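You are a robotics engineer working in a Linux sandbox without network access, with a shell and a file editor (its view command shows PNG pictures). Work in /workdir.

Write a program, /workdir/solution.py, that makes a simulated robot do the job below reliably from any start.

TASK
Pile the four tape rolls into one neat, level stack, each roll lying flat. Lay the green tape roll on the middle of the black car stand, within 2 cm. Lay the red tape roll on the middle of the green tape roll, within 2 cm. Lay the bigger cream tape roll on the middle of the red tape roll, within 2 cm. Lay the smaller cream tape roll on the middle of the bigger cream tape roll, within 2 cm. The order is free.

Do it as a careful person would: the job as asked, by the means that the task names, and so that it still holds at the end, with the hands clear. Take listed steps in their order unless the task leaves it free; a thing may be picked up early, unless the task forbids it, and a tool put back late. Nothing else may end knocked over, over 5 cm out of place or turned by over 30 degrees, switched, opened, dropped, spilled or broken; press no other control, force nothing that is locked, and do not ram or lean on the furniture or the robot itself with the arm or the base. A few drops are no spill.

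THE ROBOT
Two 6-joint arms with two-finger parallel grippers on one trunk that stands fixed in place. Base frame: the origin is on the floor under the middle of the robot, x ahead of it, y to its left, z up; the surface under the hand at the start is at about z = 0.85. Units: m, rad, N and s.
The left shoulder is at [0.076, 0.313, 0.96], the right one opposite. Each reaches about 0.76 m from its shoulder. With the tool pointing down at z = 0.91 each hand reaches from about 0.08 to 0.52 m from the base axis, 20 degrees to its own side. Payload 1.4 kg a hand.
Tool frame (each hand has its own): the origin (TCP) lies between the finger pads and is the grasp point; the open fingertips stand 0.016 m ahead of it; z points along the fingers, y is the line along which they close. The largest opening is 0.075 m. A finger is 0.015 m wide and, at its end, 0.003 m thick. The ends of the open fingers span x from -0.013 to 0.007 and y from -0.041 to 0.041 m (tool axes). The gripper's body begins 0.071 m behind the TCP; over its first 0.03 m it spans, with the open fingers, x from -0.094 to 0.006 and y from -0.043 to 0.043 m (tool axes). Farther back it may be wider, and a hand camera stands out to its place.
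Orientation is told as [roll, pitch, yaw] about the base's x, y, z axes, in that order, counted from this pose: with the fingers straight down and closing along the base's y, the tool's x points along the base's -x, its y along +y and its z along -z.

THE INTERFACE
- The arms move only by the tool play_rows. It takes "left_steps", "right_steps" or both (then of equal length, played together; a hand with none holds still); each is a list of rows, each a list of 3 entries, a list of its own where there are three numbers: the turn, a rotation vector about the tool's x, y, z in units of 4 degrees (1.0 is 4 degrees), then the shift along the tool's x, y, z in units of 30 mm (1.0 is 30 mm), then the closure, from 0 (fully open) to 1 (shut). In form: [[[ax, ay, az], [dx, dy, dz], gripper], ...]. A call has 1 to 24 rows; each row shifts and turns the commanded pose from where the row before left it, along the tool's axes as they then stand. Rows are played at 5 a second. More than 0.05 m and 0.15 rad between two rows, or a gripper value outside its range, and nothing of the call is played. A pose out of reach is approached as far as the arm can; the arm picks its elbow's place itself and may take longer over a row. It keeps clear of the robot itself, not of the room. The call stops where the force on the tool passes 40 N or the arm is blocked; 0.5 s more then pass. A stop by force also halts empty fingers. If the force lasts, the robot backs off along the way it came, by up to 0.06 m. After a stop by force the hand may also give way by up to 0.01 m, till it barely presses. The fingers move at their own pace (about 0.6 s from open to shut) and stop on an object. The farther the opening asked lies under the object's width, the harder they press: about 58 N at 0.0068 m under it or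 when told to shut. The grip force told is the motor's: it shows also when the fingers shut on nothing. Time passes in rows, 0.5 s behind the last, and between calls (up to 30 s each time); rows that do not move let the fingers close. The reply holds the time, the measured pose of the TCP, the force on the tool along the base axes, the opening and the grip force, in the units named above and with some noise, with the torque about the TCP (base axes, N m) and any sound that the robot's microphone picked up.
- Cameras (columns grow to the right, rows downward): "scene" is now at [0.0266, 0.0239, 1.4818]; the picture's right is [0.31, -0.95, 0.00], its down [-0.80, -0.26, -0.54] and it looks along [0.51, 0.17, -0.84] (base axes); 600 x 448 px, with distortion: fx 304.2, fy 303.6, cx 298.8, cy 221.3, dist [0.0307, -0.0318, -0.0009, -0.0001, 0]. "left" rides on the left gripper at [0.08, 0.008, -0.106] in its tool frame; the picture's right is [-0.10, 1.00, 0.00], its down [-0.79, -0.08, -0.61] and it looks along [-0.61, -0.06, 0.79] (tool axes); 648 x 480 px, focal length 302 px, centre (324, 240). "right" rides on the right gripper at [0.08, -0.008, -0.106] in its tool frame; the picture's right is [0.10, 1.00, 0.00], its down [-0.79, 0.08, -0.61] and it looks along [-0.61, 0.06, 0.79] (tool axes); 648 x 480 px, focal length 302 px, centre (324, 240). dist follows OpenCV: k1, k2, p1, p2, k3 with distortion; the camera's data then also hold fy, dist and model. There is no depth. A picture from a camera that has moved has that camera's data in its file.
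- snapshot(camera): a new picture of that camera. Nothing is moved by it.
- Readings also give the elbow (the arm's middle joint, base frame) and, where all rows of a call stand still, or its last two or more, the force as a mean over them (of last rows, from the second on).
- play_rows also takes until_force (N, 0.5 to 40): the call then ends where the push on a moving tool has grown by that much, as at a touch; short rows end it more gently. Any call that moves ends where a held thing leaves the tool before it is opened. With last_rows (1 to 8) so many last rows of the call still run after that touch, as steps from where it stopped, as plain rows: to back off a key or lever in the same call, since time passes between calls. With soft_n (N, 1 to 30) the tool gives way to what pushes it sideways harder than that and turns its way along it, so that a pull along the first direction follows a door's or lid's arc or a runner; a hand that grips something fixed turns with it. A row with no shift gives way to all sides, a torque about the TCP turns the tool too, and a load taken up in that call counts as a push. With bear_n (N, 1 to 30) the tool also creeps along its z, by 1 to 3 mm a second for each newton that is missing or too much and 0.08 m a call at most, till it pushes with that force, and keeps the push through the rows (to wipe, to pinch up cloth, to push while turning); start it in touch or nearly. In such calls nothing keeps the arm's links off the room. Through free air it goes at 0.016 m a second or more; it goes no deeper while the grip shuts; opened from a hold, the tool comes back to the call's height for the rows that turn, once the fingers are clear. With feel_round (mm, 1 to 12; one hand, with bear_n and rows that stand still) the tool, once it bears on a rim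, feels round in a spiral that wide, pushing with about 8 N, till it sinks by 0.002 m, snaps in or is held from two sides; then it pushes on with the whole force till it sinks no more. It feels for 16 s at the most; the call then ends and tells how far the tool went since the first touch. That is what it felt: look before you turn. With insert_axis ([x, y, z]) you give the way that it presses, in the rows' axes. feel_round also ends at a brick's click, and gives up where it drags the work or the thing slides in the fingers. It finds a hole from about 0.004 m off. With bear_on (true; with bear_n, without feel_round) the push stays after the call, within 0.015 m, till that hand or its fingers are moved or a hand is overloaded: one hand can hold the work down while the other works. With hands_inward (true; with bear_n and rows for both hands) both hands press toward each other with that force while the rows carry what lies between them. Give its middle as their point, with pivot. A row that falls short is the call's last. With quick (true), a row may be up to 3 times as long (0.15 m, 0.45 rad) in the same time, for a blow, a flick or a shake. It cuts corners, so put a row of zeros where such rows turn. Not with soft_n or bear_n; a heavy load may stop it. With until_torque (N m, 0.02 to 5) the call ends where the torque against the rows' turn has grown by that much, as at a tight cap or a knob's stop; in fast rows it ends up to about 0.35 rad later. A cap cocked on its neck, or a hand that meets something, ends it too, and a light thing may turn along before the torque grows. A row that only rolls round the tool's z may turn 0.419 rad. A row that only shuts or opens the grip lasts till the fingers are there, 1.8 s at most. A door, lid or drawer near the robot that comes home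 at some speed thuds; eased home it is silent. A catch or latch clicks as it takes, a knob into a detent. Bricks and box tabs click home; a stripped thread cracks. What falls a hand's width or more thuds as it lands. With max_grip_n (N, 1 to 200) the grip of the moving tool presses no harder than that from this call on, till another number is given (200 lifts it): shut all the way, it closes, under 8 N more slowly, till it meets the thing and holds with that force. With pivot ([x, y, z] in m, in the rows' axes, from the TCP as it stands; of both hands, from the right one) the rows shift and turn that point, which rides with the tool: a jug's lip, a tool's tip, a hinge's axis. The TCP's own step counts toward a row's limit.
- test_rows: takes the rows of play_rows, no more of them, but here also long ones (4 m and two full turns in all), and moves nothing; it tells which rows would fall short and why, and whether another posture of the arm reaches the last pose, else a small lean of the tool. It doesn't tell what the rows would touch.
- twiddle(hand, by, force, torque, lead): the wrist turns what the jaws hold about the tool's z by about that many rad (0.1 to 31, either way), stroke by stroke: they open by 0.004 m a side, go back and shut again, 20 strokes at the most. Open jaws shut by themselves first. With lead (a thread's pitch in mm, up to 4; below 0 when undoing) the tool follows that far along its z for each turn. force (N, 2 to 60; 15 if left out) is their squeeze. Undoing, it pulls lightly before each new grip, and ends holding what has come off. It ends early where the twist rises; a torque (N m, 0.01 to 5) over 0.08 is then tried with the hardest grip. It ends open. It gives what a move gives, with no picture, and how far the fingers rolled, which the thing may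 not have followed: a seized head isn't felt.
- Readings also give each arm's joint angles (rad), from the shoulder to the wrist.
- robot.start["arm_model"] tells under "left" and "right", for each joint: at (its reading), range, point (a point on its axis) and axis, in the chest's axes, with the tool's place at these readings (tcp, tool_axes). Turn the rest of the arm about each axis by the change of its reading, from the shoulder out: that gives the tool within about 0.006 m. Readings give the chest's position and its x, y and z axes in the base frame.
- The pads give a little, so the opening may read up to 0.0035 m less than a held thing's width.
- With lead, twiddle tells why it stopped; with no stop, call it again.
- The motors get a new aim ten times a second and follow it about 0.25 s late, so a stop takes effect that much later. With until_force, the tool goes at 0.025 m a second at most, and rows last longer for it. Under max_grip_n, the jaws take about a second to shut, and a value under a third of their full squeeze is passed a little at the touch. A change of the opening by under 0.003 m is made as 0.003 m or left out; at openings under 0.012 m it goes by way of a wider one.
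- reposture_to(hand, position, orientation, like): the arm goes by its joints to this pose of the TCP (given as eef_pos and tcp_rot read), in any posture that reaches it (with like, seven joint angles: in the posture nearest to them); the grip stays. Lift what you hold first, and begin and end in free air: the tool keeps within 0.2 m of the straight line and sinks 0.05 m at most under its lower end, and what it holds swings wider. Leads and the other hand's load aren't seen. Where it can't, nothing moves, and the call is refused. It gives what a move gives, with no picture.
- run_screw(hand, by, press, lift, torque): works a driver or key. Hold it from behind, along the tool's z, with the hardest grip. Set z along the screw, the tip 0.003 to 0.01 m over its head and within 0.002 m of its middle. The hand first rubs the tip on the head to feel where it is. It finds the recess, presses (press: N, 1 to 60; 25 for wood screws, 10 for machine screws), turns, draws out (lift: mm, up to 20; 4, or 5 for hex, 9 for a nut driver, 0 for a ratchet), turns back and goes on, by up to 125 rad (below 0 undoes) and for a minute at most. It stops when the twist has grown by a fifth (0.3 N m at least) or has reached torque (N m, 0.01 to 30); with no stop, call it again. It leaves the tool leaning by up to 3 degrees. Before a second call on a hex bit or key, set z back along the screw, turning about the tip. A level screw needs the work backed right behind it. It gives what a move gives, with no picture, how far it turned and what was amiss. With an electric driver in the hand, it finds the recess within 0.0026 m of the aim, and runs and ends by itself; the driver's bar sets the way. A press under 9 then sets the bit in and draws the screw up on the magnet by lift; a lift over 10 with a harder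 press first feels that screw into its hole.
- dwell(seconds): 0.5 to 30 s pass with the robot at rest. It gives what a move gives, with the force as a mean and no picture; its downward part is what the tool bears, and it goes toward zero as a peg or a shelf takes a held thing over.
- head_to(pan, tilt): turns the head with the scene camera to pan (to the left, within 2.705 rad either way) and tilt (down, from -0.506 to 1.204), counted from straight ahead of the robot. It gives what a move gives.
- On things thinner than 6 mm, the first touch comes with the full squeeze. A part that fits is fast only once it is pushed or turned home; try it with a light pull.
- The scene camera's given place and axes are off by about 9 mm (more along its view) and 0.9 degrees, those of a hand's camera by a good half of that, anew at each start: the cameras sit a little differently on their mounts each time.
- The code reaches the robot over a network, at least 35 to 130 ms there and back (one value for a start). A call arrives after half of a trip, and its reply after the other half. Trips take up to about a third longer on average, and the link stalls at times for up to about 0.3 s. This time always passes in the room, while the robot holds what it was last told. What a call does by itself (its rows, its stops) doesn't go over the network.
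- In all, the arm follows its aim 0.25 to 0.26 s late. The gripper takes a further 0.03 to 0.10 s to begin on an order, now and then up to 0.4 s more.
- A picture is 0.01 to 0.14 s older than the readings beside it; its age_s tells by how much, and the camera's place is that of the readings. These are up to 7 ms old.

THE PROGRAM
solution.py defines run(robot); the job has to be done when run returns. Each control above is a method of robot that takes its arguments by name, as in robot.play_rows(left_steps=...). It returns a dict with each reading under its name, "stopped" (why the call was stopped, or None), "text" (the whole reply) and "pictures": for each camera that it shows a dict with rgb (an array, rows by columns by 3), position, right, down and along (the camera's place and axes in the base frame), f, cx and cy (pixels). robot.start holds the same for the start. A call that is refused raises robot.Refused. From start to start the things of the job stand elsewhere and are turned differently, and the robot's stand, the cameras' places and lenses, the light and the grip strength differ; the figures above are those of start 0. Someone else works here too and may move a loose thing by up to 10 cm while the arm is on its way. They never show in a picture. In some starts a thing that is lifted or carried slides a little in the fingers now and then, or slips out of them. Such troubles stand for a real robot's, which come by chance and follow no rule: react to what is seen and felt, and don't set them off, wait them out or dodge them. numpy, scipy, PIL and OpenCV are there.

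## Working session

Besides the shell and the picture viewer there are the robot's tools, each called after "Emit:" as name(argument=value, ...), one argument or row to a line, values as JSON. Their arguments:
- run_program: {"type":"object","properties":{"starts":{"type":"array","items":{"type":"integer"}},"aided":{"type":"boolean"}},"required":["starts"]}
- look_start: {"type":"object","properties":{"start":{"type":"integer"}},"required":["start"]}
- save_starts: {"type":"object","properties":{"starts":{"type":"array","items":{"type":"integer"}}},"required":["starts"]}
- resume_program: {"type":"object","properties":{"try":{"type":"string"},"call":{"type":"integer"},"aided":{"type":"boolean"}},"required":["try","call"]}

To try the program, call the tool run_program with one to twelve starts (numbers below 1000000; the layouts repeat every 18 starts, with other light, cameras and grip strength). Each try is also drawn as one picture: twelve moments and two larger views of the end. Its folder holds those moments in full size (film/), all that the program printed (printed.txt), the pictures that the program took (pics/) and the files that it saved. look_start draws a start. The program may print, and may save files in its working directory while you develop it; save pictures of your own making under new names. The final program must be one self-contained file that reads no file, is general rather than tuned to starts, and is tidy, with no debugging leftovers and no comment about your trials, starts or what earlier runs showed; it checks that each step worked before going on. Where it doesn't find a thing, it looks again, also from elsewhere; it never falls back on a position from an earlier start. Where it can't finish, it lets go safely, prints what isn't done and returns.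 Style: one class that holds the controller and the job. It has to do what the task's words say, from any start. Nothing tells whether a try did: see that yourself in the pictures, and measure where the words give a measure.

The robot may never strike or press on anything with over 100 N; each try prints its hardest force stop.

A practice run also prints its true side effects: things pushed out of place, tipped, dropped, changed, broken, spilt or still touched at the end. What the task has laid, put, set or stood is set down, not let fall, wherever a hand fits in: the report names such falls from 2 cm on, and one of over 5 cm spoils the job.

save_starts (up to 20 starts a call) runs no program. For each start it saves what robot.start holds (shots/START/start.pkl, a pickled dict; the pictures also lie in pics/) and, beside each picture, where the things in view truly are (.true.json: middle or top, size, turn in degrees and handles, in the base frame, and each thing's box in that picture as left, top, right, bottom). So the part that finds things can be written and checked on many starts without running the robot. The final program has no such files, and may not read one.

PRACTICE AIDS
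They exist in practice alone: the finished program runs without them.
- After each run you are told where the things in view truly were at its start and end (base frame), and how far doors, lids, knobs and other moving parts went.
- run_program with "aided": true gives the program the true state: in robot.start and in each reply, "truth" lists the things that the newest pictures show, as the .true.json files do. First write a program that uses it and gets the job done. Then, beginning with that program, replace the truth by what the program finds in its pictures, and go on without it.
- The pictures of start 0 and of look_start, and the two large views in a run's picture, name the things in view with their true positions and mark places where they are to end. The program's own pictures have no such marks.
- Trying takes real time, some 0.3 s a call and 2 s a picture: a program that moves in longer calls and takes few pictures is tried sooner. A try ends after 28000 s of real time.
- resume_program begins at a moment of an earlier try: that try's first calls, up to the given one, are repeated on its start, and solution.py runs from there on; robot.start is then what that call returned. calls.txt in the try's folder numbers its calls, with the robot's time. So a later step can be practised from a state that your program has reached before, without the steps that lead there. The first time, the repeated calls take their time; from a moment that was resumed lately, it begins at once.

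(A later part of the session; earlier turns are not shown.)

View /tmp/z.png

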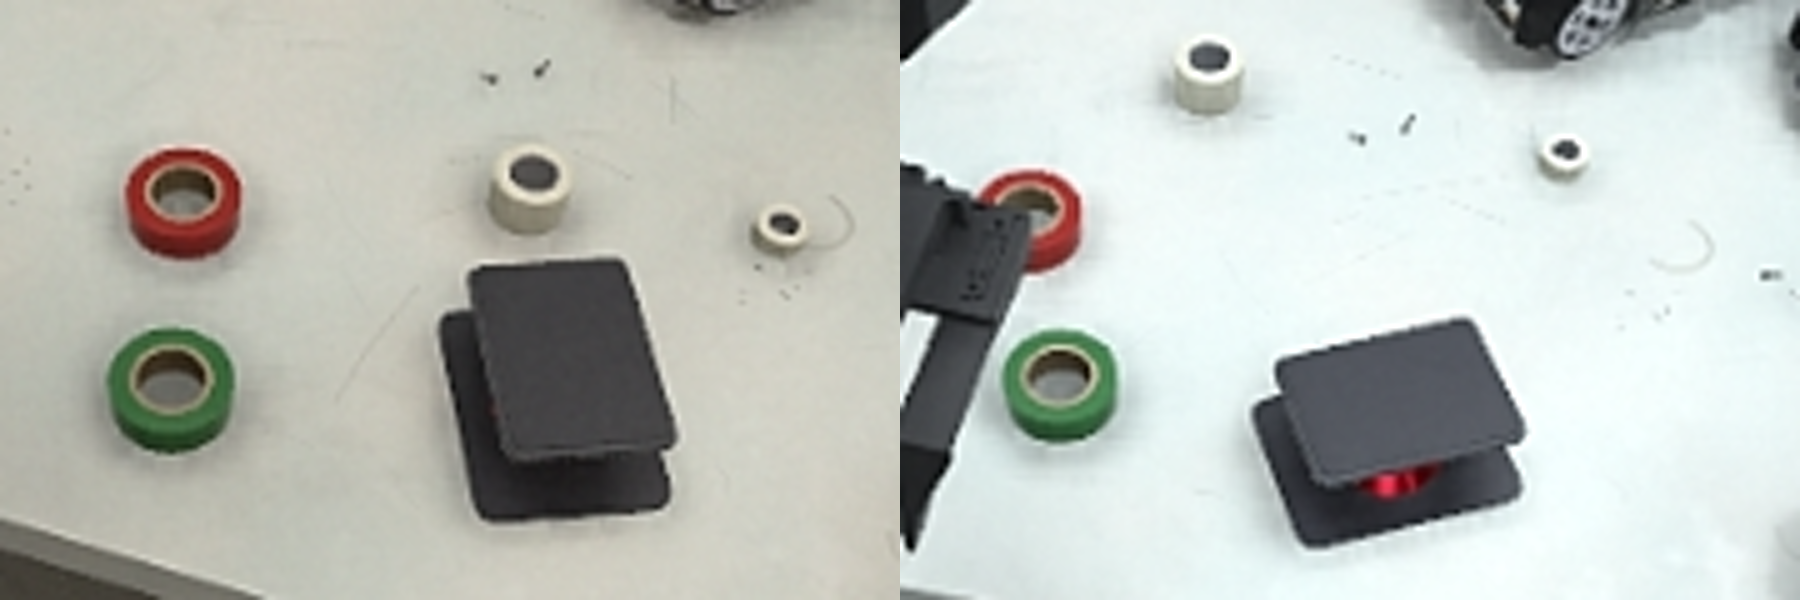

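View /tmp/h.png

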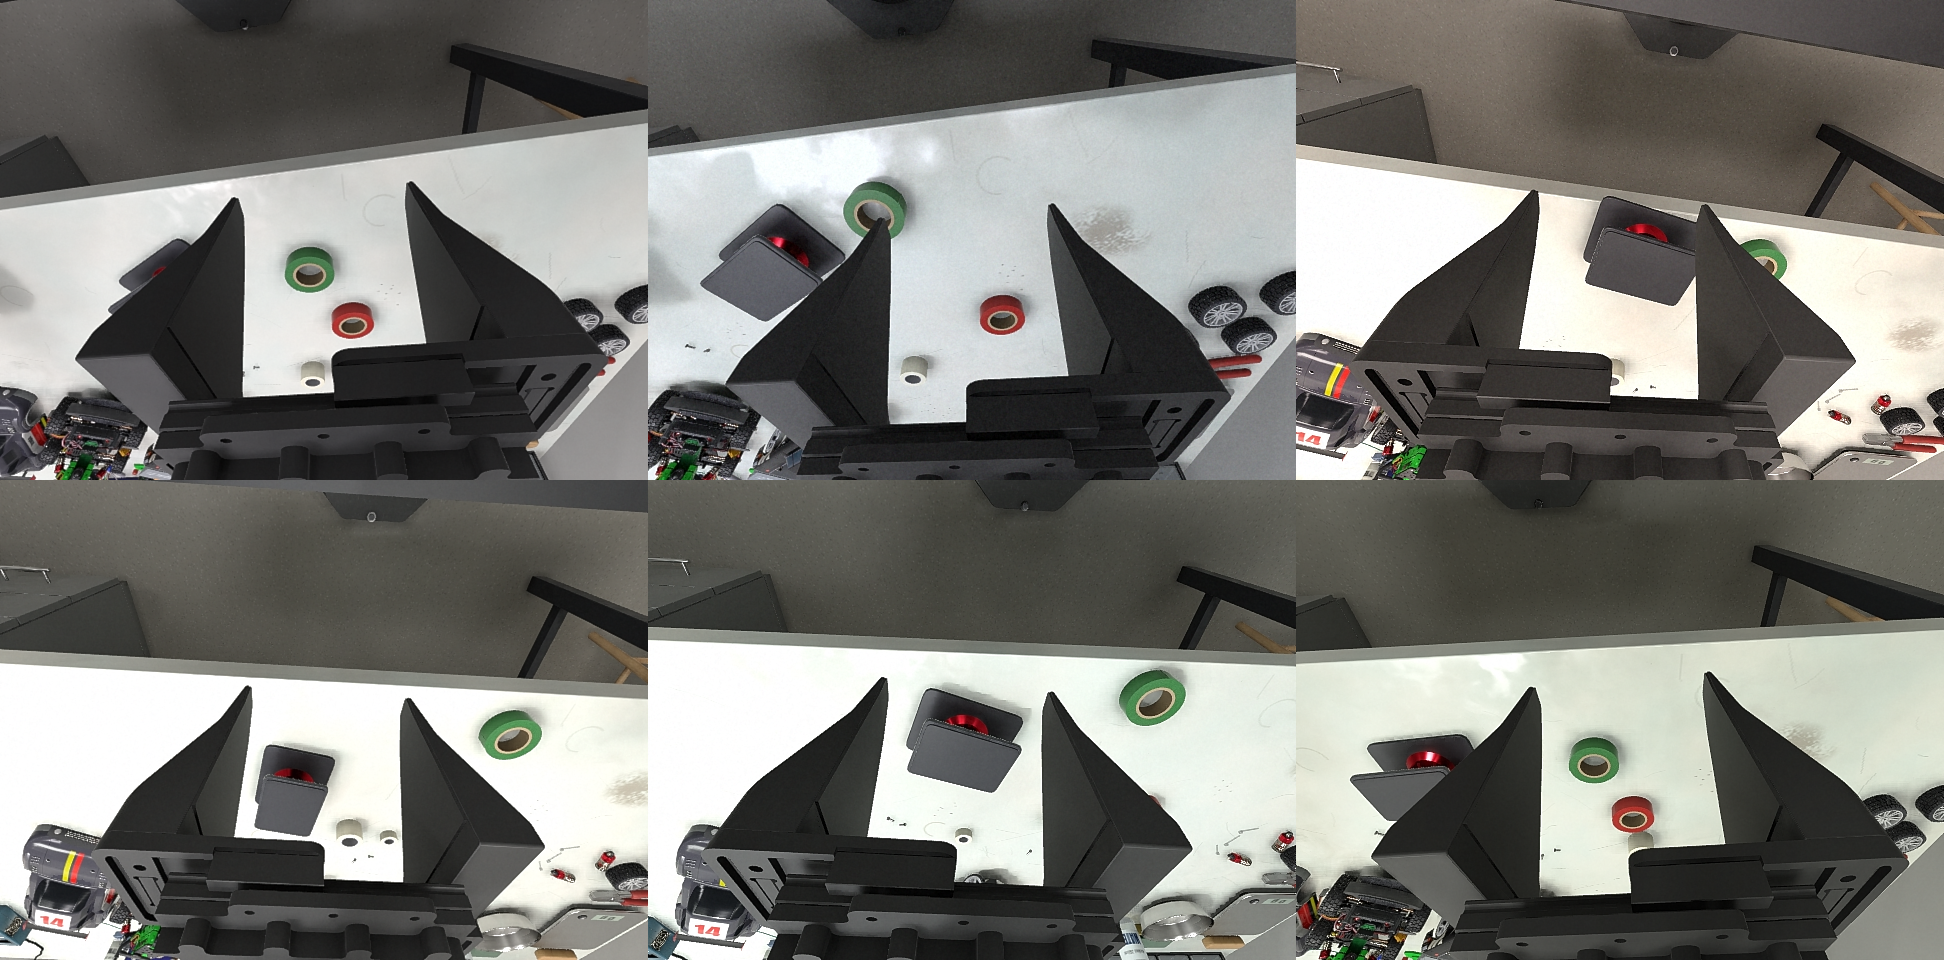

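```bash
mkdir -p /workdir/dev; cd /workdir; cat > dev/kin.py <<'E'
import numpy as np, pickle
from scipy.spatial.transform import Rotation as Rot
R0=np.diag([-1.,1,-1])
def rv(v): return Rot.from_rotvec(v).as_matrix()
class Arm:
    def __init__(s,m,chest):
        k=[0,1,3,4,5,6]
        s.at=np.array(m['at'])[k]; s.rng=np.array(m['range'])[k]
        s.pt=np.array(m['point'])[k]+chest; s.ax=np.array(m['axis'])[k]
        s.ax/=np.linalg.norm(s.ax,axis=1)[:,None]
        s.tcp=np.array(m['tcp'])+chest; s.R=np.array(m['tool_axes']).T
    def fk(s,q):
        R=np.eye(3);t=np.zeros(3);P=[];A=[]
        for i in range(6):
            p=R@s.pt[i]+t;a=R@s.ax[i];P.append(p);A.append(a)
            r=rv(a*(q[i]-s.at[i]));R=r@R;t=r@(t-p)+p
        return R@s.tcp+t,R@s.R,np.array(P),np.array(A)
    def ik(s,p,R,q0,n=60):
        q=q0.copy()
        for _ in range(n):
            x,Rx,P,A=s.fk(q)
            e=np.r_[p-x,0.2*Rot.from_matrix(R@Rx.T).as_rotvec()]
            if np.linalg.norm(e)<1e-5:break
            J=np.vstack([np.cross(A,x-P).T,0.2*A.T])
            d=J.T@np.linalg.solve(J@J.T+1e-4*np.eye(6),e)
            d*=min(1,0.4/np.abs(d).max())
            q=np.clip(q+d,s.rng[:,0],s.rng[:,1])
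        return q,np.linalg.norm(e)
def ori(head,tilt): return rv([0,0,head])@rv([0,-tilt,0])@R0
if __name__=='__main__':
    d=pickle.load(open('shots/0/start.pkl','rb'))
    a=Arm(d['arm_model']['right'],np.array(d['chest position']))
    np.set_printoptions(precision=4,suppress=True)
    x,R,P,A=a.fk(np.array([0,0,np.pi/2,0,np.pi/2,0]));print(x,R,P,A,sep='\n')
    a2=Arm(d['arm_model']['left'],np.array(d['chest position']))
    x,R,P,A=a2.fk(np.array([0,0,np.pi/2,0,np.pi/2,0]));print(x,R,P,A,sep='\n')
    for hd in [0,20,40,60,90,110,130,150]:
        row=[]
        for t in [-60,-45,-30,0,10,20,30,35,40,45,50]:
            best=0;q=a.at.copy();qb=q
            for r in np.arange(0.35,0.8,0.005):
                q,e=a.ik(np.array([0.06+r,-0.3,0.867]),ori(np.radians(hd),np.radians(t)),q,30)
                if e<1e-3:best=r;qb=q
            row.append(best)
        print(hd,np.round(row,3),qb)
E
time python3 dev/kin.py
```

```text
[ 0.5655 -0.3002  1.2403]
[[ 0.     -0.0001  1.    ]
 [ 0.      1.      0.0001]
 [-1.     -0.      0.    ]]
[[ 0.0602 -0.3002  0.9194]
 [ 0.0802 -0.3002  0.9603]
 [ 0.0802 -0.3002  1.2243]
 [ 0.3252 -0.3002  1.2843]
 [ 0.3992 -0.3002  1.3238]
 [ 0.4345 -0.3002  1.2843]]
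[[ 0.      0.      1.    ]
 [ 0.      1.      0.    ]
 [ 0.      1.      0.    ]
 [ 0.      1.     -0.    ]
 [-0.      0.     -1.    ]
 [ 1.      0.0001  0.    ]]
[0.5655 0.2999 1.2403]
[[ 0.0001 -0.0002  1.    ]
 [ 0.0001  1.      0.0002]
 [-1.      0.0001  0.0001]]
[[0.0602 0.2998 0.9194]
 [0.0802 0.2997 0.9603]
 [0.0802 0.2998 1.2243]
 [0.3252 0.2998 1.2843]
 [0.3992 0.2998 1.3238]
 [0.4345 0.2998 1.2843]]
[[ 0.      0.     -1.    ]
 [-0.0001  1.      0.    ]
 [-0.0001  1.     -0.    ]
 [-0.0001  1.     -0.    ]
 [-0.     -0.      1.    ]
 [-1.     -0.0002 -0.0001]]
0 [0.    0.    0.    0.465 0.51  0.555 0.6   0.62  0.64  0.665 0.68 ] [0.0003 1.2727 0.4695 0.5268 1.5711 0.0002]
20 [0.    0.    0.    0.47  0.51  0.55  0.595 0.615 0.635 0.655 0.675] [-0.0578  1.3821  0.2403  0.6861  1.2632 -0.2696]
40 [0.    0.    0.    0.475 0.51  0.545 0.58  0.595 0.61  0.63  0.645] [-0.1111  1.3454  0.2843  0.8237  0.9832 -0.5932]
60 [0.    0.    0.39  0.485 0.51  0.535 0.555 0.565 0.575 0.585 0.595] [-0.1557  1.3078  0.317   1.1119  0.7746 -1.0307]
90 [0.43  0.475 0.495 0.51  0.51  0.505 0.5   0.5   0.495 0.485 0.475] [-0.2053  1.0609  0.7882  1.5308  0.7229 -1.8841]
110 [0.575 0.57  0.56  0.525 0.505 0.48  0.    0.    0.    0.    0.   ] [-0.0049  0.4663  1.6296  1.0437  1.5764 -0.0054]
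130 [0.38  0.42  0.425 0.    0.    0.    0.    0.    0.    0.    0.   ] [-0.0049  0.4663  1.6296  1.0437  1.5764 -0.0054]
150 [0 0 0 0 0 0 0 0 0 0 0] [-0.0049  0.4663  1.6296  1.0437  1.5764 -0.0054]
real	0m40.277s
user	0m40.247s
sys	0m0.104s
```

```bash
cd /workdir; cat > dev/base.py <<'E'
import numpy as np, pickle, cv2
from scipy.spatial.transform import Rotation as Rot
np.set_printoptions(precision=4,suppress=True,linewidth=160)
R0=np.diag([-1.,1,-1])
def rv(v): return Rot.from_rotvec(v).as_matrix()
def lg(R): return Rot.from_matrix(R).as_rotvec()
def ori(head,tilt): return rv([0,0,head])@rv([0,-tilt,0])@R0
class X:
    def __init__(s,robot):
        s.r=robot; s.last=robot.start; s.log=[]
        s.cmd={h:s.pose(h) for h in ('left','right')}; s.g={'left':0.,'right':0.}
        s.truth={}
        for t in robot.start.get('truth',[]) if isinstance(robot.start.get('truth',[]),list) else []: print(t)
    def pose(s,h):
        return np.array(s.last[h+'_eef_pos']),Rot.from_euler('xyz',s.last[h+'_tcp_rot']).as_matrix()@R0
    def go(s,h,p,R,g=None,step=0.04,hold=1,tag='',**kw):
        p=np.array(p,float)
        if g is not None: s.g[h]=g
        p0,Ra=s.cmd[h]; w=lg(Ra.T@R)
        n=int(max(1,np.ceil(np.linalg.norm(p-p0)/step),np.ceil(np.linalg.norm(w)/0.13)))
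        rows=[]
        for i in range(n):
            Ri=Ra@rv(w*i/n)
            rows.append([(w/n/np.radians(4)).tolist(),(Ri.T@(p-p0)/n/0.03).tolist(),s.g[h]])
        rows+=[[[0,0,0],[0,0,0],s.g[h]]]*hold
        for i in range(0,len(rows),24):
            s.last=s.r.play_rows(**{h+'_steps':rows[i:i+24]},**kw)
        s.cmd[h]=(p,R)
        q,Q=s.pose(h)
        print(tag,'t %.1f'%s.last['time'],h,'cmd',p,'err mm',((q-p)*1e3).round(1),'rot deg',np.degrees(lg(Q@R.T)).round(1),'F',s.last[h+'_force'],'gap',s.last[h+'_finger_gap'],s.last[h+'_grasp_force'],s.last['stopped'],list(s.last.get('pictures',{})))
    def snap(s,c,tag=''):
        r=s.r.snapshot(camera=c)
        s.log.append(dict(tag=tag,cam=c,reply=r,state={k:v for k,v in s.last.items() if k!='pictures'}))
        return r
    def save(s): pickle.dump(s.log,open('log.pkl','wb'))
E
cat dev/base.py > solution.py; cat >> solution.py <<'E'
def run(robot):
    x=X(robot)
    try:
        h='left'
        p,R=x.cmd[h]
        for i in range(2): x.go(h,p,R,tag='zero')
        print(x.last['text']); print(list(x.last))
        r=x.snap('scene'); print(r['text']); print(list(r))
        x.go('right',[0.3,-0.4,1.0],R0)
        G=np.array([0.419,0.176,0.859])
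        hd=np.arctan2(G[1]-0.3,G[0]-0.06); R=ori(hd,np.radians(10))
        for dz in (0.15,0.10,0.05):
            x.go(h,G+[0,0,dz],R); x.snap(h,'green%g'%dz)
        for d in ([0.002,0,0],[0.004,0,0],[0.006,0,0],[0.004,0,0],[0.002,0,0],[0,0,0],[0,0.002,0],[0,0.004,0],[0,0.006,0],[0,0.004,0],[0,0.002,0],[0,0,0],[0,0,0.002],[0,0,0.004],[0,0,0.006],[0,0,0.004],[0,0,0.002],[0,0,0]):
            x.go(h,G+[0,0,0.05]+d,R)
        x.snap(h,'green again')
        x.snap('scene')
        x.go(h,G+[0,0,0.15],R)
        M=np.array([0.599,0.036,0.864]); hd=np.arctan2(M[1]-0.3,M[0]-0.06); R=ori(hd,np.radians(35))
        for dz in (0.12,0.07,0.04):
            x.go(h,M+[0,0,dz],R); x.snap(h,'mask%g'%dz)
        x.snap('scene')
        x.go(h,M+[-0.05,0.03,0.12],R)
        x.go(h,[0.35,0.35,1.03],R0)
        h='right'
        M=np.array([0.621,-0.097,0.856]); hd=np.arctan2(M[1]+0.3,M[0]-0.06); R=ori(hd,np.radians(35))
        for dz in (0.12,0.07,0.04):
            x.go(h,M+[0,0,dz],R); x.snap(h,'lin%g'%dz)
        x.snap('scene')
        x.go(h,M+[-0.05,0.0,0.15],R)
        M=np.array([0.474,-0.004,0.902]); hd=np.arctan2(M[1]+0.3,M[0]-0.06); R=ori(hd,np.radians(15))
        for dz in (0.12,0.06):
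            x.go(h,M+[0,0,dz],R); x.snap(h,'stand%g'%dz)
        x.snap('scene')
    finally:
        x.save()
E
```

```text
(no output)
```

Emit:
run_program(
  starts=[0],
  aided=true,
)

```text
start 0: the program ran to its end; ended at 46 s after 53 calls; force stops 0; side effects: none; picture: runs/002_start0/film.png
truly, at the start (base frame, m): insulating tape middle [0.419, 0.176, 0.859], turned 130.0 degrees; car stand middle [0.474, -0.004, 0.876], turned 24.0 degrees; insulating tape middle [0.534, 0.21, 0.859], turned -52.0 degrees; masking tape roll middle [0.599, 0.036, 0.864], turned 51.0 degrees; lining tape roll middle [0.621, -0.097, 0.856], turned 148.0 degrees; front left wheel middle [0.737, -0.302, 0.88], turned to -0.0 degrees (shut 0.0, open 360.0); suspension arm middle [0.764, -0.278, 0.874], turned to -0.0 degrees (shut 0.0, open 7.0); servo lead middle [0.771, -0.363, 0.861], turned to -0.0 degrees (shut 0.0, open 50.0); suspension arm middle [0.805, -0.229, 0.874], turned to -0.0 degrees (shut 0.0, open 7.0); spare wheel middle [0.615, 0.585, 0.863], turned -50.0 degrees; steering knuckle middle [0.818, -0.203, 0.881], turned to 0.0 degrees (shut 0.0, open 16.0); front right wheel middle [0.823, -0.198, 0.88], turned to 0.0 degrees (shut 0.0, open 360.0); used cable tie middle [0.631, 0.414, 0.852], turned -70.0 degrees; spare wheel middle [0.6, 0.675, 0.863], turned -90.0 degrees; spare shock absorber middle [0.654, 0.488, 0.856], turned -78.0 degrees
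truly, at the end (base frame, m): insulating tape middle [0.419, 0.176, 0.859], turned 130.0 degrees; car stand middle [0.474, -0.004, 0.876], turned 24.0 degrees; insulating tape middle [0.534, 0.21, 0.859], turned -52.0 degrees; masking tape roll middle [0.599, 0.036, 0.864], turned 51.0 degrees; lining tape roll middle [0.621, -0.097, 0.856], turned 148.0 degrees; M3 by 8 screw middle [0.626, -0.168, 0.852], turned -70.0 degrees; M3 by 10 screw middle [0.613, -0.185, 0.852], turned 40.0 degrees; M3 by 12 screw middle [0.705, 0.049, 0.852], turned -15.0 degrees; M3 by 8 screw middle [0.686, 0.078, 0.852], turned 70.0 degrees; pickup wheel middle [0.793, -0.044, 0.878], turned to -0.0 degrees (shut 0.0, open 360.0); steering knuckle middle [0.818, -0.203, 0.881], turned to 0.0 degrees (shut 0.0, open 16.0); suspension arm middle [0.805, -0.229, 0.874], turned to -0.0 degrees (shut 0.0, open 7.0); front right wheel middle [0.823, -0.198, 0.88], turned to 0.0 degrees (shut 0.0, open 360.0); used cable tie middle [0.631, 0.414, 0.852], turned -70.0 degrees; model pickup middle [0.886, -0.072, 0.892], turned -53.0 degrees; pickup wheel middle [0.885, 0.025, 0.878], turned to -0.0 degrees (shut 0.0, open 360.0)
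truly, parts that move: front left wheel turns from 0 (shut) to 360 (open) degrees: -0 at the start, -0 to -0 on the way, -0 at the end; suspension arm turns from 0 (shut) to 7 (open) degrees: -0 at the start, -0 to -0 on the way, -0 at the end; servo lead turns from 0 (shut) to 50 (open) degrees: -0 at the start, -0 to -0 on the way, -0 at the end; suspension arm turns from 0 (shut) to 7 (open) degrees: -0 at the start, -0 to -0 on the way, -0 at the end; steering knuckle turns from 0 (shut) to 16 (open) degrees: 0 at the start, 0 to 0 on the way, 0 at the end; front right wheel turns from 0 (shut) to 360 (open) degrees: 0 at the start, 0 to 0 on the way, 0 at the end; pickup wheel turns from 0 (shut) to 360 (open) degrees: -0 at the start, -0 to -0 on the way, -0 at the end; pickup wheel turns from 0 (shut) to 360 (open) degrees: -0 at the start, -0 to -0 on the way, -0 at the end
, -0.5] gap 0.075 0.0 None []
 t 21.3 left cmd [0.419 0.176 0.909] err mm [-1.4  1.2 -3.2] rot deg [-0.   0.8 -0.4] F [-1.2, 1.0, -1.0] gap 0.075 0.1 None []
 t 22.3 left cmd [0.419 0.176 0.911] err mm [-1.8  0.7 -5. ] rot deg [-0.   0.8 -0.4] F [-0.6, 0.8, -1.3] gap 0.075 0.0 None []
 t 23.3 left cmd [0.419 0.176 0.913] err mm [-1.4  0.7 -4.8] rot deg [-0.   0.8 -0.4] F [-0.4, 0.7, -1.6] gap 0.075 0.2 None []
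 t 24.3 left cmd [0.419 0.176 0.915] err mm [-2.   0.8 -6.6] rot deg [ 0.   0.9 -0.4] F [-0.8, 1.5, -1.4] gap 0.075 0.2 None []
 t 25.3 left cmd [0.419 0.176 0.913] err mm [-1.9  0.7 -4.6] rot deg [ 0.   0.9 -0.4] F [-0.7, 0.5, -1.5] gap 0.075 0.1 None []
 t 26.3 left cmd [0.419 0.176 0.911] err mm [-0.7  0.6 -2.8] rot deg [-0.1  0.7 -0.4] F [1.6, -1.2, -0.1] gap 0.075 0.0 None []
 t 27.3 left cmd [0.419 0.176 0.909] err mm [-0.3  0.2 -0.9] rot deg [-0.1  0.6 -0.4] F [1.5, 0.0, 0.5] gap 0.075 0.1 None []
 t 28.9 left cmd [0.419 0.176 1.009] err mm [-1.7 -1.4 -0.9] rot deg [-0.3  0.1 -0.5] F [-2.7, 1.2, -1.8] gap 0.075 0.1 None []
 t 30.5 left cmd [0.599 0.036 0.984] err mm [-47.1  35.6   9.6] rot deg [2.  5.4 1.9] F [-0.4, 0.4, 0.4] gap 0.075 0.1 None []
 t 31.8 left cmd [0.599 0.036 0.934] err mm [-51.   37.3  -3.4] rot deg [2.5 6.6 1.9] F [11.0, -5.0, 2.1] gap 0.075 0.0 None []
 t 32.9 left cmd [0.599 0.036 0.904] err mm [-54.7  38.6  -2.6] rot deg [2.5 6.6 1.9] F [6.4, -2.9, 1.4] gap 0.075 0.0 None []
 t 34.6 left cmd [0.549 0.066 0.984] err mm [-47.2  31.9  -0.2] rot deg [2.7 6.6 1.9] F [0.2, -1.3, -1.2] gap 0.075 0.0 None []
 t 36.6 left cmd [0.35 0.35 1.03] err mm [ 19.4 -65.8  14.1] rot deg [-0.6 -5.6 -6.6] F [1.9, -0.8, 0.3] gap 0.075 0.0 None []
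 t 39.6 right cmd [ 0.621 -0.097  0.976] err mm [-22.1 -21.4  10.5] rot deg [ 0.   1.2 -1.2] F [0.0, -1.2, 0.9] gap 0.075 0.1 None []
 t 40.9 right cmd [ 0.621 -0.097  0.926] err mm [-26.9 -22.7  -6.6] rot deg [-0.7  3.4 -1.2] F [13.2, 4.6, 1.6] gap 0.075 0.0 None []
 t 42.0 right cmd [ 0.621 -0.097  0.896] err mm [-26.7 -22.6  -2.4] rot deg [-0.6  3.  -1.2] F [6.3, 1.8, 1.4] gap 0.075 0.1 None []
 t 43.8 right cmd [ 0.571 -0.097  1.006] err mm [-18.9 -21.7  -5.8] rot deg [-0.6  3.2 -1. ] F [0.4, -0.7, -0.9] gap 0.075 0.1 None []
 t 44.8 right cmd [ 0.474 -0.004  1.022] err mm [ 30.9 -71.5   0. ] rot deg [  4.8  -7.9 -10.1] F [-2.6, -2.2, -0.1] gap 0.075 0.0 None []
 t 46.1 right cmd [ 0.474 -0.004  0.962] err mm [ 38.6 -66.6  -9.3] rot deg [  3.9  -6.5 -10. ] F [7.9, 4.6, 2.1] gap 0.075 0.0 None []
```

```bash
cd /workdir; ls runs/002_start0 runs/002_start0/pics; head -60 runs/002_start0/printed.txt | cut -c1-220; head -5 runs/002_start0/calls.txt | cut -c1-300
```

```text
runs/002_start0:
calls.txt
film
film.png
log.pkl
pics
printed.txt
solution.py

runs/002_start0/pics:
000_left.json
000_left.png
000_right.json
000_right.png
000_scene.json
000_scene.png
003_scene.json
003_scene.png
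006_left.json
006_left.png
009_left.json
009_left.png
011_left.json
011_left.png
033_left.json
033_left.png
034_scene.json
034_scene.png
037_left.json
037_left.png
039_left.json
039_left.png
042_left.json
042_left.png
043_scene.json
043_scene.png
048_right.json
048_right.png
050_right.json
050_right.png
052_right.json
052_right.png
053_scene.json
053_scene.png
056_right.json
056_right.png
058_right.json
058_right.png
059_scene.json
059_scene.png
{'name': 'insulating tape', 'centre': [0.419, 0.176, 0.859], 'size': [0.062, 0.062, 0.019], 'yaw': 130.0, 'tilt': 0, 'foot_top_z': [0.85, 0.869]}
{'name': 'car stand', 'centre': [0.474, -0.004, 0.876], 'size': [0.124, 0.096, 0.052], 'yaw': 24.0, 'tilt': 0, 'foot_top_z': [0.85, 0.902]}
{'name': 'insulating tape', 'centre': [0.534, 0.21, 0.859], 'size': [0.062, 0.062, 0.019], 'yaw': -52.0, 'tilt': 0, 'foot_top_z': [0.85, 0.869]}
{'name': 'masking tape roll', 'centre': [0.599, 0.036, 0.864], 'size': [0.042, 0.04, 0.028], 'yaw': 51.0, 'tilt': 0, 'foot_top_z': [0.85, 0.878]}
{'name': 'lining tape roll', 'centre': [0.621, -0.097, 0.856], 'size': [0.028, 0.027, 0.013], 'yaw': 148.0, 'tilt': 0, 'foot_top_z': [0.85, 0.863]}
{'name': 'front left wheel', 'centre': [0.737, -0.302, 0.88], 'moves': 'turns', 'axis': [-0.63, -0.77, 0.0], 'pivot': [0.737, -0.302, 0.88], 'now': -0.0, 'shut_open': [0.0, 360.0]}
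{'name': 'suspension arm', 'centre': [0.764, -0.278, 0.874], 'moves': 'turns', 'axis': [-0.77, 0.63, 0.0], 'pivot': [0.772, -0.26, 0.88], 'now': -0.0, 'shut_open': [0.0, 7.0]}
{'name': 'servo lead', 'centre': [0.771, -0.363, 0.861], 'moves': 'turns', 'axis': [0.63, 0.77, 0.0], 'pivot': [0.776, -0.361, 0.881], 'now': -0.0, 'shut_open': [0.0, 50.0]}
{'name': 'suspension arm', 'centre': [0.805, -0.229, 0.874], 'moves': 'turns', 'axis': [0.77, -0.63, 0.0], 'pivot': [0.788, -0.24, 0.88], 'now': -0.0, 'shut_open': [0.0, 7.0]}
{'name': 'spare wheel', 'centre': [0.615, 0.585, 0.863], 'size': [0.061, 0.061, 0.026], 'yaw': -50.0, 'tilt': 0, 'foot_top_z': [0.85, 0.876]}
{'name': 'steering knuckle', 'centre': [0.818, -0.203, 0.881], 'moves': 'turns', 'axis': [0.0, 0.0, 1.0], 'pivot': [0.816, -0.211, 0.88], 'now': 0.0, 'shut_open': [0.0, 16.0]}
{'name': 'front right wheel', 'centre': [0.823, -0.198, 0.88], 'moves': 'turns', 'axis': [-0.63, -0.77, 0.0], 'pivot': [0.823, -0.198, 0.88], 'now': 0.0, 'shut_open': [0.0, 360.0]}
{'name': 'used cable tie', 'centre': [0.631, 0.414, 0.852], 'size': [0.031, 0.005, 0.004], 'yaw': -70.0, 'tilt': 0, 'foot_top_z': [0.85, 0.854]}
{'name': 'spare wheel', 'centre': [0.6, 0.675, 0.863], 'size': [0.061, 0.061, 0.026], 'yaw': -90.0, 'tilt': 0, 'foot_top_z': [0.85, 0.876]}
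{'name': 'spare shock absorber', 'centre': [0.654, 0.488, 0.856], 'size': [0.014, 0.054, 0.014], 'yaw': -78.0, 'tilt': 22, 'foot_top_z': [0.847, 0.866]}
zero t 1.0 left cmd [0.2419 0.4864 1.0336] err mm [0.1 0.  0. ] rot deg [0.1 0.  0. ] F [0.5, 0.6, -0.1] gap 0.075 0.1 None []
zero t 2.0 left cmd [0.2419 0.4864 1.0336] err mm [0.1 0.  0. ] rot deg [0.1 0.  0. ] F [0.0, 0.2, -0.7] gap 0.075 0.1 None []
time: 2.0
left_eef_pos: [0.242, 0.4864, 1.0336]
left_tcp_rot: [0.014, -0.003, 0.004]
left_force: [0.0, 0.2, -0.7]
left_mean force: [0.14, 0.04, 0.2]
left_torque: [0.01, 0.0, -0.03]
left_finger_gap: 0.075
left_grasp_force: 0.1
left_joint angles: [-0.684, 0.089, 0.0, 1.52, 1.524, 1.58, -0.682]
left_elbow: [0.0939, 0.327, 1.2231]
right_eef_pos: [0.3972, -0.3031, 0.8845]
right_tcp_rot: [-0.005, -0.002, 0.0]
right_force: [0.1, -0.6, 0.8]
right_mean force: [0.08, -0.5, 0.07]
right_torque: [-0.01, 0.0, 0.04]
right_finger_gap: 0.075
right_grasp_force: 0.0
right_joint angles: [-0.005, 0.466, 0.0, 1.63, 1.044, 1.576, -0.005]
right_elbow: [0.1991, -0.301, 1.1958]
left joints allow a turn about the tool's z of: [1.396, -2.967]
chest position: [0.0002, -0.0002, 0.9603]
chest axes: [[1.0, 0.0, 0.0], [0.0, 1.0, 0.0], [0.0, 0.0, 1.0]]
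head pan, tilt: [0.318, 1.002]
['stopped', 'text', 'time', 'left_eef_pos', 'left_tcp_rot', 'left_force', 'left_mean force', 'left_torque', 'left_finger_gap', 'left_grasp_force', 'left_joint angles', 'left_elbow', 'right_eef_pos', 'right_tcp_rot', 'rig
taken
['stopped', 'text', 'taken', 'truth', 'pictures']
 t 3.9 right cmd [ 0.3 -0.4  1. ] err mm [-0.2  0.6 -2.6] rot deg [-0.5  0.6 -0.2] F [0.1, 0.5, -1.4] gap 0.075 0.1 None []
 t 6.5 left cmd [0.419 0.176 1.009] err mm [-1.6  1.6 -0.8] rot deg [-0.4 -0.1 -0.1] F [-7.5, 2.0, -3.5] gap 0.075 0.0 None []
 t 7.8 left cmd [0.419 0.176 0.959] err mm [-0.4 -0.6 -1.2] rot deg [-0.2  0.6 -0.2] F [3.9, -1.2, 1.7] gap 0.075 0.0 None []
 t 9.2 left cmd [0.419 0.176 0.909] err mm [-1.1 -0.7  3.9] rot deg [-0.4 -0.1 -0.2] F [1.6, -1.0, 1.2] gap 0.075 0.0 None []
 t 10.2 left cmd [0.421 0.176 0.909] err mm [-3.  -0.3  3.6] rot deg [-0.4 -0.1 -0.2] F [-3.1, 1.4, -0.2] gap 0.075 0.2 None []
 t 11.2 left cmd [0.423 0.176 0.909] err mm [-3.3 -0.4  2. ] rot deg [-0.4  0.2 -0.2] F [-4.8, 1.4, -1.2] gap 0.075 0.0 None []
 t 12.3 left cmd [0.425 0.176 0.909] err mm [-2.4 -0.7  1.6] rot deg [-0.4 -0.1 -0.1] F [-4.9, 1.2, -0.8] gap 0.075 0.1 None []
 t 13.3 left cmd [0.423 0.176 0.909] err mm [-0.6 -1.1  1.7] rot deg [-0.4 -0.1 -0.2] F [0.6, -0.5, 0.4] gap 0.075 0.1 None []
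 t 14.2 left cmd [0.421 0.176 0.909] err mm [-0.7 -1.2 -0.4] rot deg [-0.3  0.3 -0.2] F [-1.3, 0.7, -0.2] gap 0.075 0.1 None []
 t 15.3 left cmd [0.419 0.176 0.909] err mm [-0.1 -0.6 -1.8] rot deg [-0.2  0.6 -0.2] F [3.7, -0.5, 1.1] gap 0.075 0.1 None []
 t 16.3 left cmd [0.419 0.178 0.909] err mm [-0.5 -1.5 -2.2] rot deg [-0.2  0.7 -0.1] F [2.5, -1.8, 0.4] gap 0.075 0.0 None []
 t 17.3 left cmd [0.419 0.18  0.909] err mm [-0.6 -2.2 -2.7] rot deg [-0.1  0.7 -0.2] F [4.1, -1.2, 0.7] gap 0.075 0.0 None []
 t 18.3 left cmd [0.419 0.182 0.909] err mm [-0.6 -1.9 -3. ] rot deg [-0.   0.8 -0.2] F [4.9, -0.9, 0.7] gap 0.075 0.1 None []
 t 19.3 left cmd [0.419 0.18  0.909] err mm [-0.9 -0.7 -3.1] rot deg [-0.   0.8 -0.2] F [2.3, -0.5, -1.2] gap 0.075 0.1 None []
 t 20.3 left cmd [0.419 0.178 0.909] err mm [-1.2  0.3 -3.1] rot deg [-0.   0.8 -0.3] F [1.9, -0.4, -0.5] gap 0.075 0.0 None []
 t 21.3 left cmd [0.419 0.176 0.909] err mm [-1.4  1.2 -3.2] rot deg [-0.   0.8 -0.4] F [-1.2, 1.0, -1.0] gap 0.075 0.1 None []
 t 22.3 left cmd [0.419 0.176 0.911] err mm [-1.8  0.7 -5. ] rot deg [-0.   0.8 -0.4] F [-0.6, 0.8, -1.3] gap 0.075 0.0 None []
1 1.0 s play_rows
2 2.0 s play_rows
3 2.1 s snapshot
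4 3.9 s play_rows
5 6.5 s play_rows
```

```bash
cd /workdir; python3 -c "
import pickle,cv2,numpy as np
L=pickle.load(open('runs/002_start0/log.pkl','rb'))
for l in L:
    if l['tag'] in('mask0.12',): print(l['state']['text']); print([k for k in l['state'] if 'left' not in k and 'right' not in k]); print({k:v for k,v in l['reply']['pictures']['left'].items() if k!='rgb'})
ims=[cv2.imread(f'runs/002_start0/pics/{n}.png') for n in ['006_left','009_left','011_left','039_left','042_left','052_right']]
cv2.imwrite(f'/tmp/h.png',np.vstack([np.hstack(ims[:3]),np.hstack(ims[3:])]))
a=cv2.imread('runs/002_start0/pics/034_scene.png')[100:300,170:370]
b=cv2.imread('runs/002_start0/pics/053_scene.png')[70:270,350:550]
cv2.imwrite('/tmp/z.png',np.hstack([cv2.resize(x,None,fx=3.5,fy=3.5,interpolation=cv2.INTER_CUBIC) for x in (a,b)]))
"
```

```text
time: 30.5
left_eef_pos: [0.5519, 0.0716, 0.9936]
left_tcp_rot: [-0.01, -0.511, -0.417]
left_force: [-0.4, 0.4, 0.4]
left_torque: [0.0, 0.04, -0.02]
left_finger_gap: 0.075
left_grasp_force: 0.1
left_joint angles: [0.433, 0.997, 0.0, 0.314, 1.319, 1.567, 0.014]
left_elbow: [0.279, 0.1991, 1.1028]
left hand out of reach, approached as far as the arm can: row 5 (row 5: the arm can't take that pose from this posture; short by 0.02 m and 0.035 rad)
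right_eef_pos: [0.3004, -0.3999, 0.9984]
right_tcp_rot: [-0.008, 0.005, -0.004]
right_force: [-0.1, 0.3, -1.7]
right_torque: [-0.05, 0.0, -0.03]
right_finger_gap: 0.075
right_grasp_force: 0.0
right_joint angles: [-0.333, 0.115, 0.0, 1.632, 1.398, 1.581, -0.33]
right_elbow: [0.1079, -0.3158, 1.222]
left joints allow a turn about the tool's z of: [2.094, -2.094]
chest position: [0.0002, -0.0002, 0.9603]
chest axes: [[1.0, 0.0, 0.0], [0.0, 1.0, 0.0], [0.0, 0.0, 1.0]]
head pan, tilt: [0.318, 1.002]
['stopped', 'text', 'time', 'chest position', 'chest axes', 'head pan, tilt', 'truth']
{'position': array([0.4445, 0.1277, 1.0474]), 'right': array([0.486 , 0.8731, 0.0389]), 'down': array([ 0.3251, -0.2218,  0.9193]), 'along': array([ 0.8113, -0.4341, -0.3916]), 'f': 301.7, 'cx': 324.0, 'cy': 240.0, 'age_s': 0.118}
```

View /tmp/h.png

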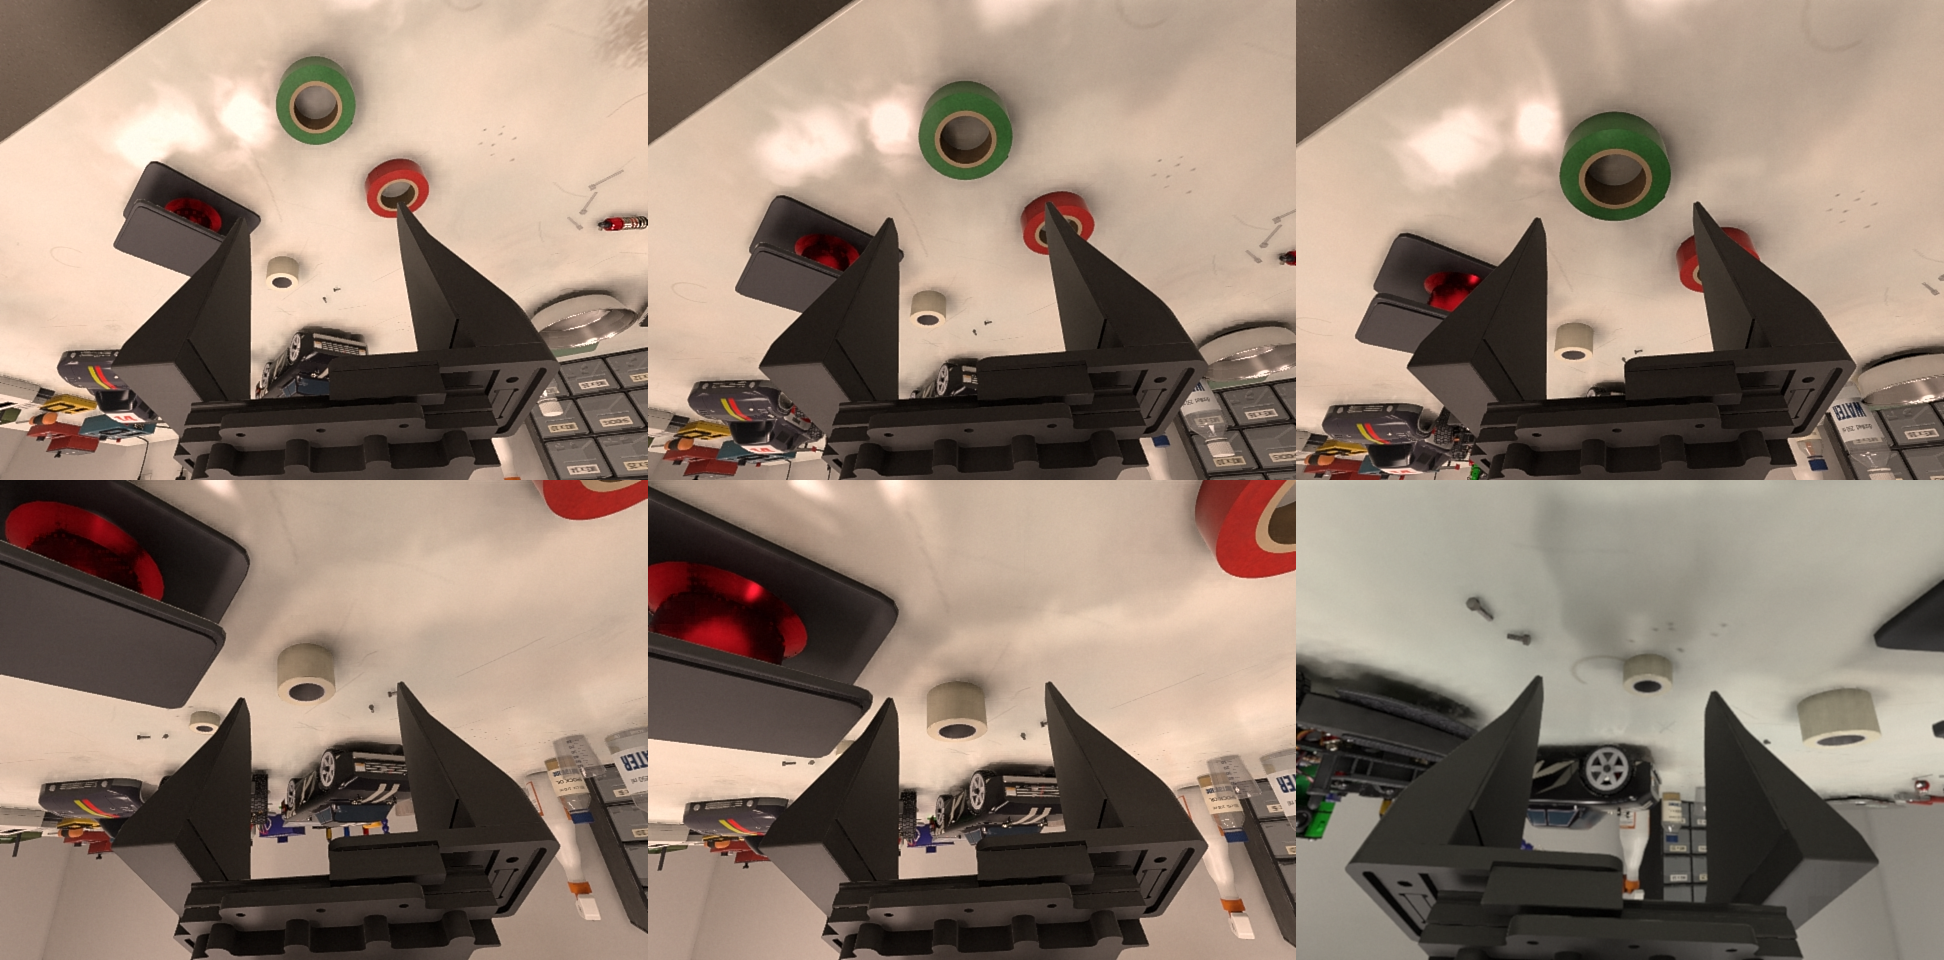

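View /tmp/z.png

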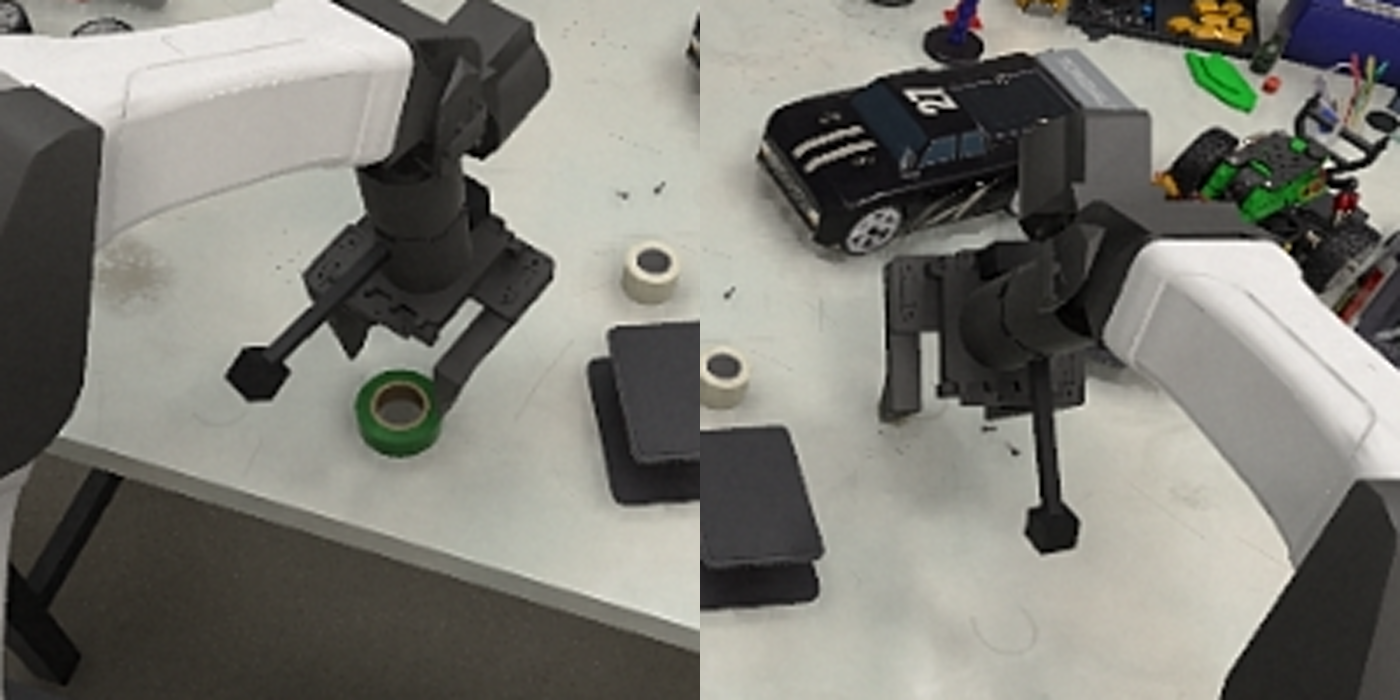

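```bash
cd /workdir; python3 - <<'E'
s=open('dev/base.py').read()
s=s.replace("        for t in robot.start.get('truth',[]) if isinstance(robot.start.get('truth',[]),list) else []: print(t)\n","")
s=s.replace("""        q,Q=s.pose(h)
        print(""","""        q,Q=s.pose(h)
        if 'out of reach' in s.last['text'] or s.last['stopped']:
            print([l for l in s.last['text'].split('\\n') if 'reach' in l]); s.cmd[h]=(q,Q)
        print(""").replace(",list(s.last.get('pictures',{})))",")")
s=s.replace("    def save(s): pickle.dump(s.log,open('log.pkl','wb'))","    def save(s):\n        pickle.dump(s.log,open('log.pkl','wb'))\n        sys.stdout.flush()")
s=s.replace("import numpy as np, pickle, cv2","import numpy as np, pickle, cv2, sys, builtins\n_f=open('out.txt','w')\ndef print(*a): builtins.print(*a,file=_f,flush=True)")
open('dev/base.py','w').write(s)
E
cat dev/base.py > solution.py; cat >> solution.py <<'E'
def run(robot):
    x=X(robot); rad=np.radians
    try:
        x.go('right',[0.35,-0.3,1.03],R0)
        x.go('left',[0.40,0.25,0.97],R0)
        for g in (0,0.25,0.5,0.75,1,0):
            x.go('left',[0.40,0.25,0.97],R0,g=g,hold=5); x.snap('left','gap%g'%g)
        x.go('left',[0.38,0.05,0.98],R0)
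        x.go('right',[0.38,-0.08,1.03],ori(rad(90),rad(40))); x.snap('right','side')
        x.go('left',[0.38,0.05,0.98],ori(0,rad(30))); x.snap('right','side30')
        x.go('right',[0.35,-0.3,1.03],R0)
        h='left'
        for tilt in (0,30,45,58):
            P=np.array([0.44,0.36,0.85]); R=ori(0,rad(tilt))
            x.go(h,P+[0,0,0.12],R); x.go(h,P+[0,0,0.06],R)
            for dz in ([0.035,0.028,0.022,0.018,0.014,0.010,0.006] if tilt<50 else [0.05,0.04,0.035,0.03,0.025,0.02,0.015,0.01]):
                x.go(h,P+[0,0,dz],R,tag='tilt%d'%tilt)
            x.snap(h,'touch%d'%tilt)
            if tilt>50: x.snap('scene')
            x.go(h,P+[0,0,0.12],R)
    finally:
        x.save()
E
```

```text
(no output)
```

Emit:
run_program(
  starts=[0],
  aided=true,
)

```text
start 0: the program ran to its end; ended at 74 s after 66 calls; force stops 0; side effects: none; picture: runs/003_start0/film.png
truly, at the start (base frame, m): insulating tape middle [0.419, 0.176, 0.859], turned 130.0 degrees; car stand middle [0.474, -0.004, 0.876], turned 24.0 degrees; insulating tape middle [0.534, 0.21, 0.859], turned -52.0 degrees; masking tape roll middle [0.599, 0.036, 0.864], turned 51.0 degrees; lining tape roll middle [0.621, -0.097, 0.856], turned 148.0 degrees; front left wheel middle [0.737, -0.302, 0.88], turned to -0.0 degrees (shut 0.0, open 360.0); suspension arm middle [0.764, -0.278, 0.874], turned to -0.0 degrees (shut 0.0, open 7.0); servo lead middle [0.771, -0.363, 0.861], turned to -0.0 degrees (shut 0.0, open 50.0); suspension arm middle [0.805, -0.229, 0.874], turned to -0.0 degrees (shut 0.0, open 7.0); spare wheel middle [0.615, 0.585, 0.863], turned -50.0 degrees; steering knuckle middle [0.818, -0.203, 0.881], turned to 0.0 degrees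 (shut 0.0, open 16.0); front right wheel middle [0.823, -0.198, 0.88], turned to 0.0 degrees (shut 0.0, open 360.0); used cable tie middle [0.631, 0.414, 0.852], turned -70.0 degrees; spare wheel middle [0.6, 0.675, 0.863], turned -90.0 degrees; spare shock absorber middle [0.654, 0.488, 0.856], turned -78.0 degrees
truly, at the end (base frame, m): insulating tape middle [0.419, 0.176, 0.859], turned 130.0 degrees; car stand middle [0.474, -0.004, 0.876], turned 24.0 degrees; insulating tape middle [0.534, 0.21, 0.859], turned -52.0 degrees; masking tape roll middle [0.599, 0.036, 0.864], turned 51.0 degrees; lining tape roll middle [0.621, -0.097, 0.856], turned 148.0 degrees; used cable tie middle [0.631, 0.414, 0.852], turned -70.0 degrees; spare shock absorber middle [0.654, 0.488, 0.856], turned -78.0 degrees; spare wheel middle [0.615, 0.585, 0.863], turned -50.0 degrees; spare shock absorber middle [0.713, 0.441, 0.856], turned -23.0 degrees; spare wheel middle [0.695, 0.55, 0.863], turned 30.0 degrees; spare wheel middle [0.6, 0.675, 0.863], turned -90.0 degrees; spare wheel middle [0.688, 0.655, 0.863], turned -10.0 degrees; front left wheel middle [0.737, -0.302, 0.88], turned to -0.0 degrees (shut 0.0, open 360.0); suspension arm middle [0.764, -0.278, 0.874], turned to -0.0 degrees (shut 0.0, open 7.0); pliers middle [0.777, 0.624, 0.858], turned -90.0 degrees
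truly, parts that move: front left wheel turns from 0 (shut) to 360 (open) degrees: -0 at the start, -0 to -0 on the way, -0 at the end; suspension arm turns from 0 (shut) to 7 (open) degrees: -0 at the start, -0 to -0 on the way, -0 at the end; servo lead turns from 0 (shut) to 50 (open) degrees: -0 at the start, -0 to -0 on the way, -0 at the end; suspension arm turns from 0 (shut) to 7 (open) degrees: -0 at the start, -0 to -0 on the way, -0 at the end; steering knuckle turns from 0 (shut) to 16 (open) degrees: 0 at the start, 0 to 0 on the way, 0 at the end; front right wheel turns from 0 (shut) to 360 (open) degrees: 0 at the start, 0 to 0 on the way, 0 at the end; suspension arm turns from 0 (shut) to 7 (open) degrees: -0 at the start, -0 to -0 on the way, -0 at the end; pickup wheel turns from 0 (shut) to 360 (open) degrees: -0 at the start, -0 to -0 on the way, -0 at the end
```

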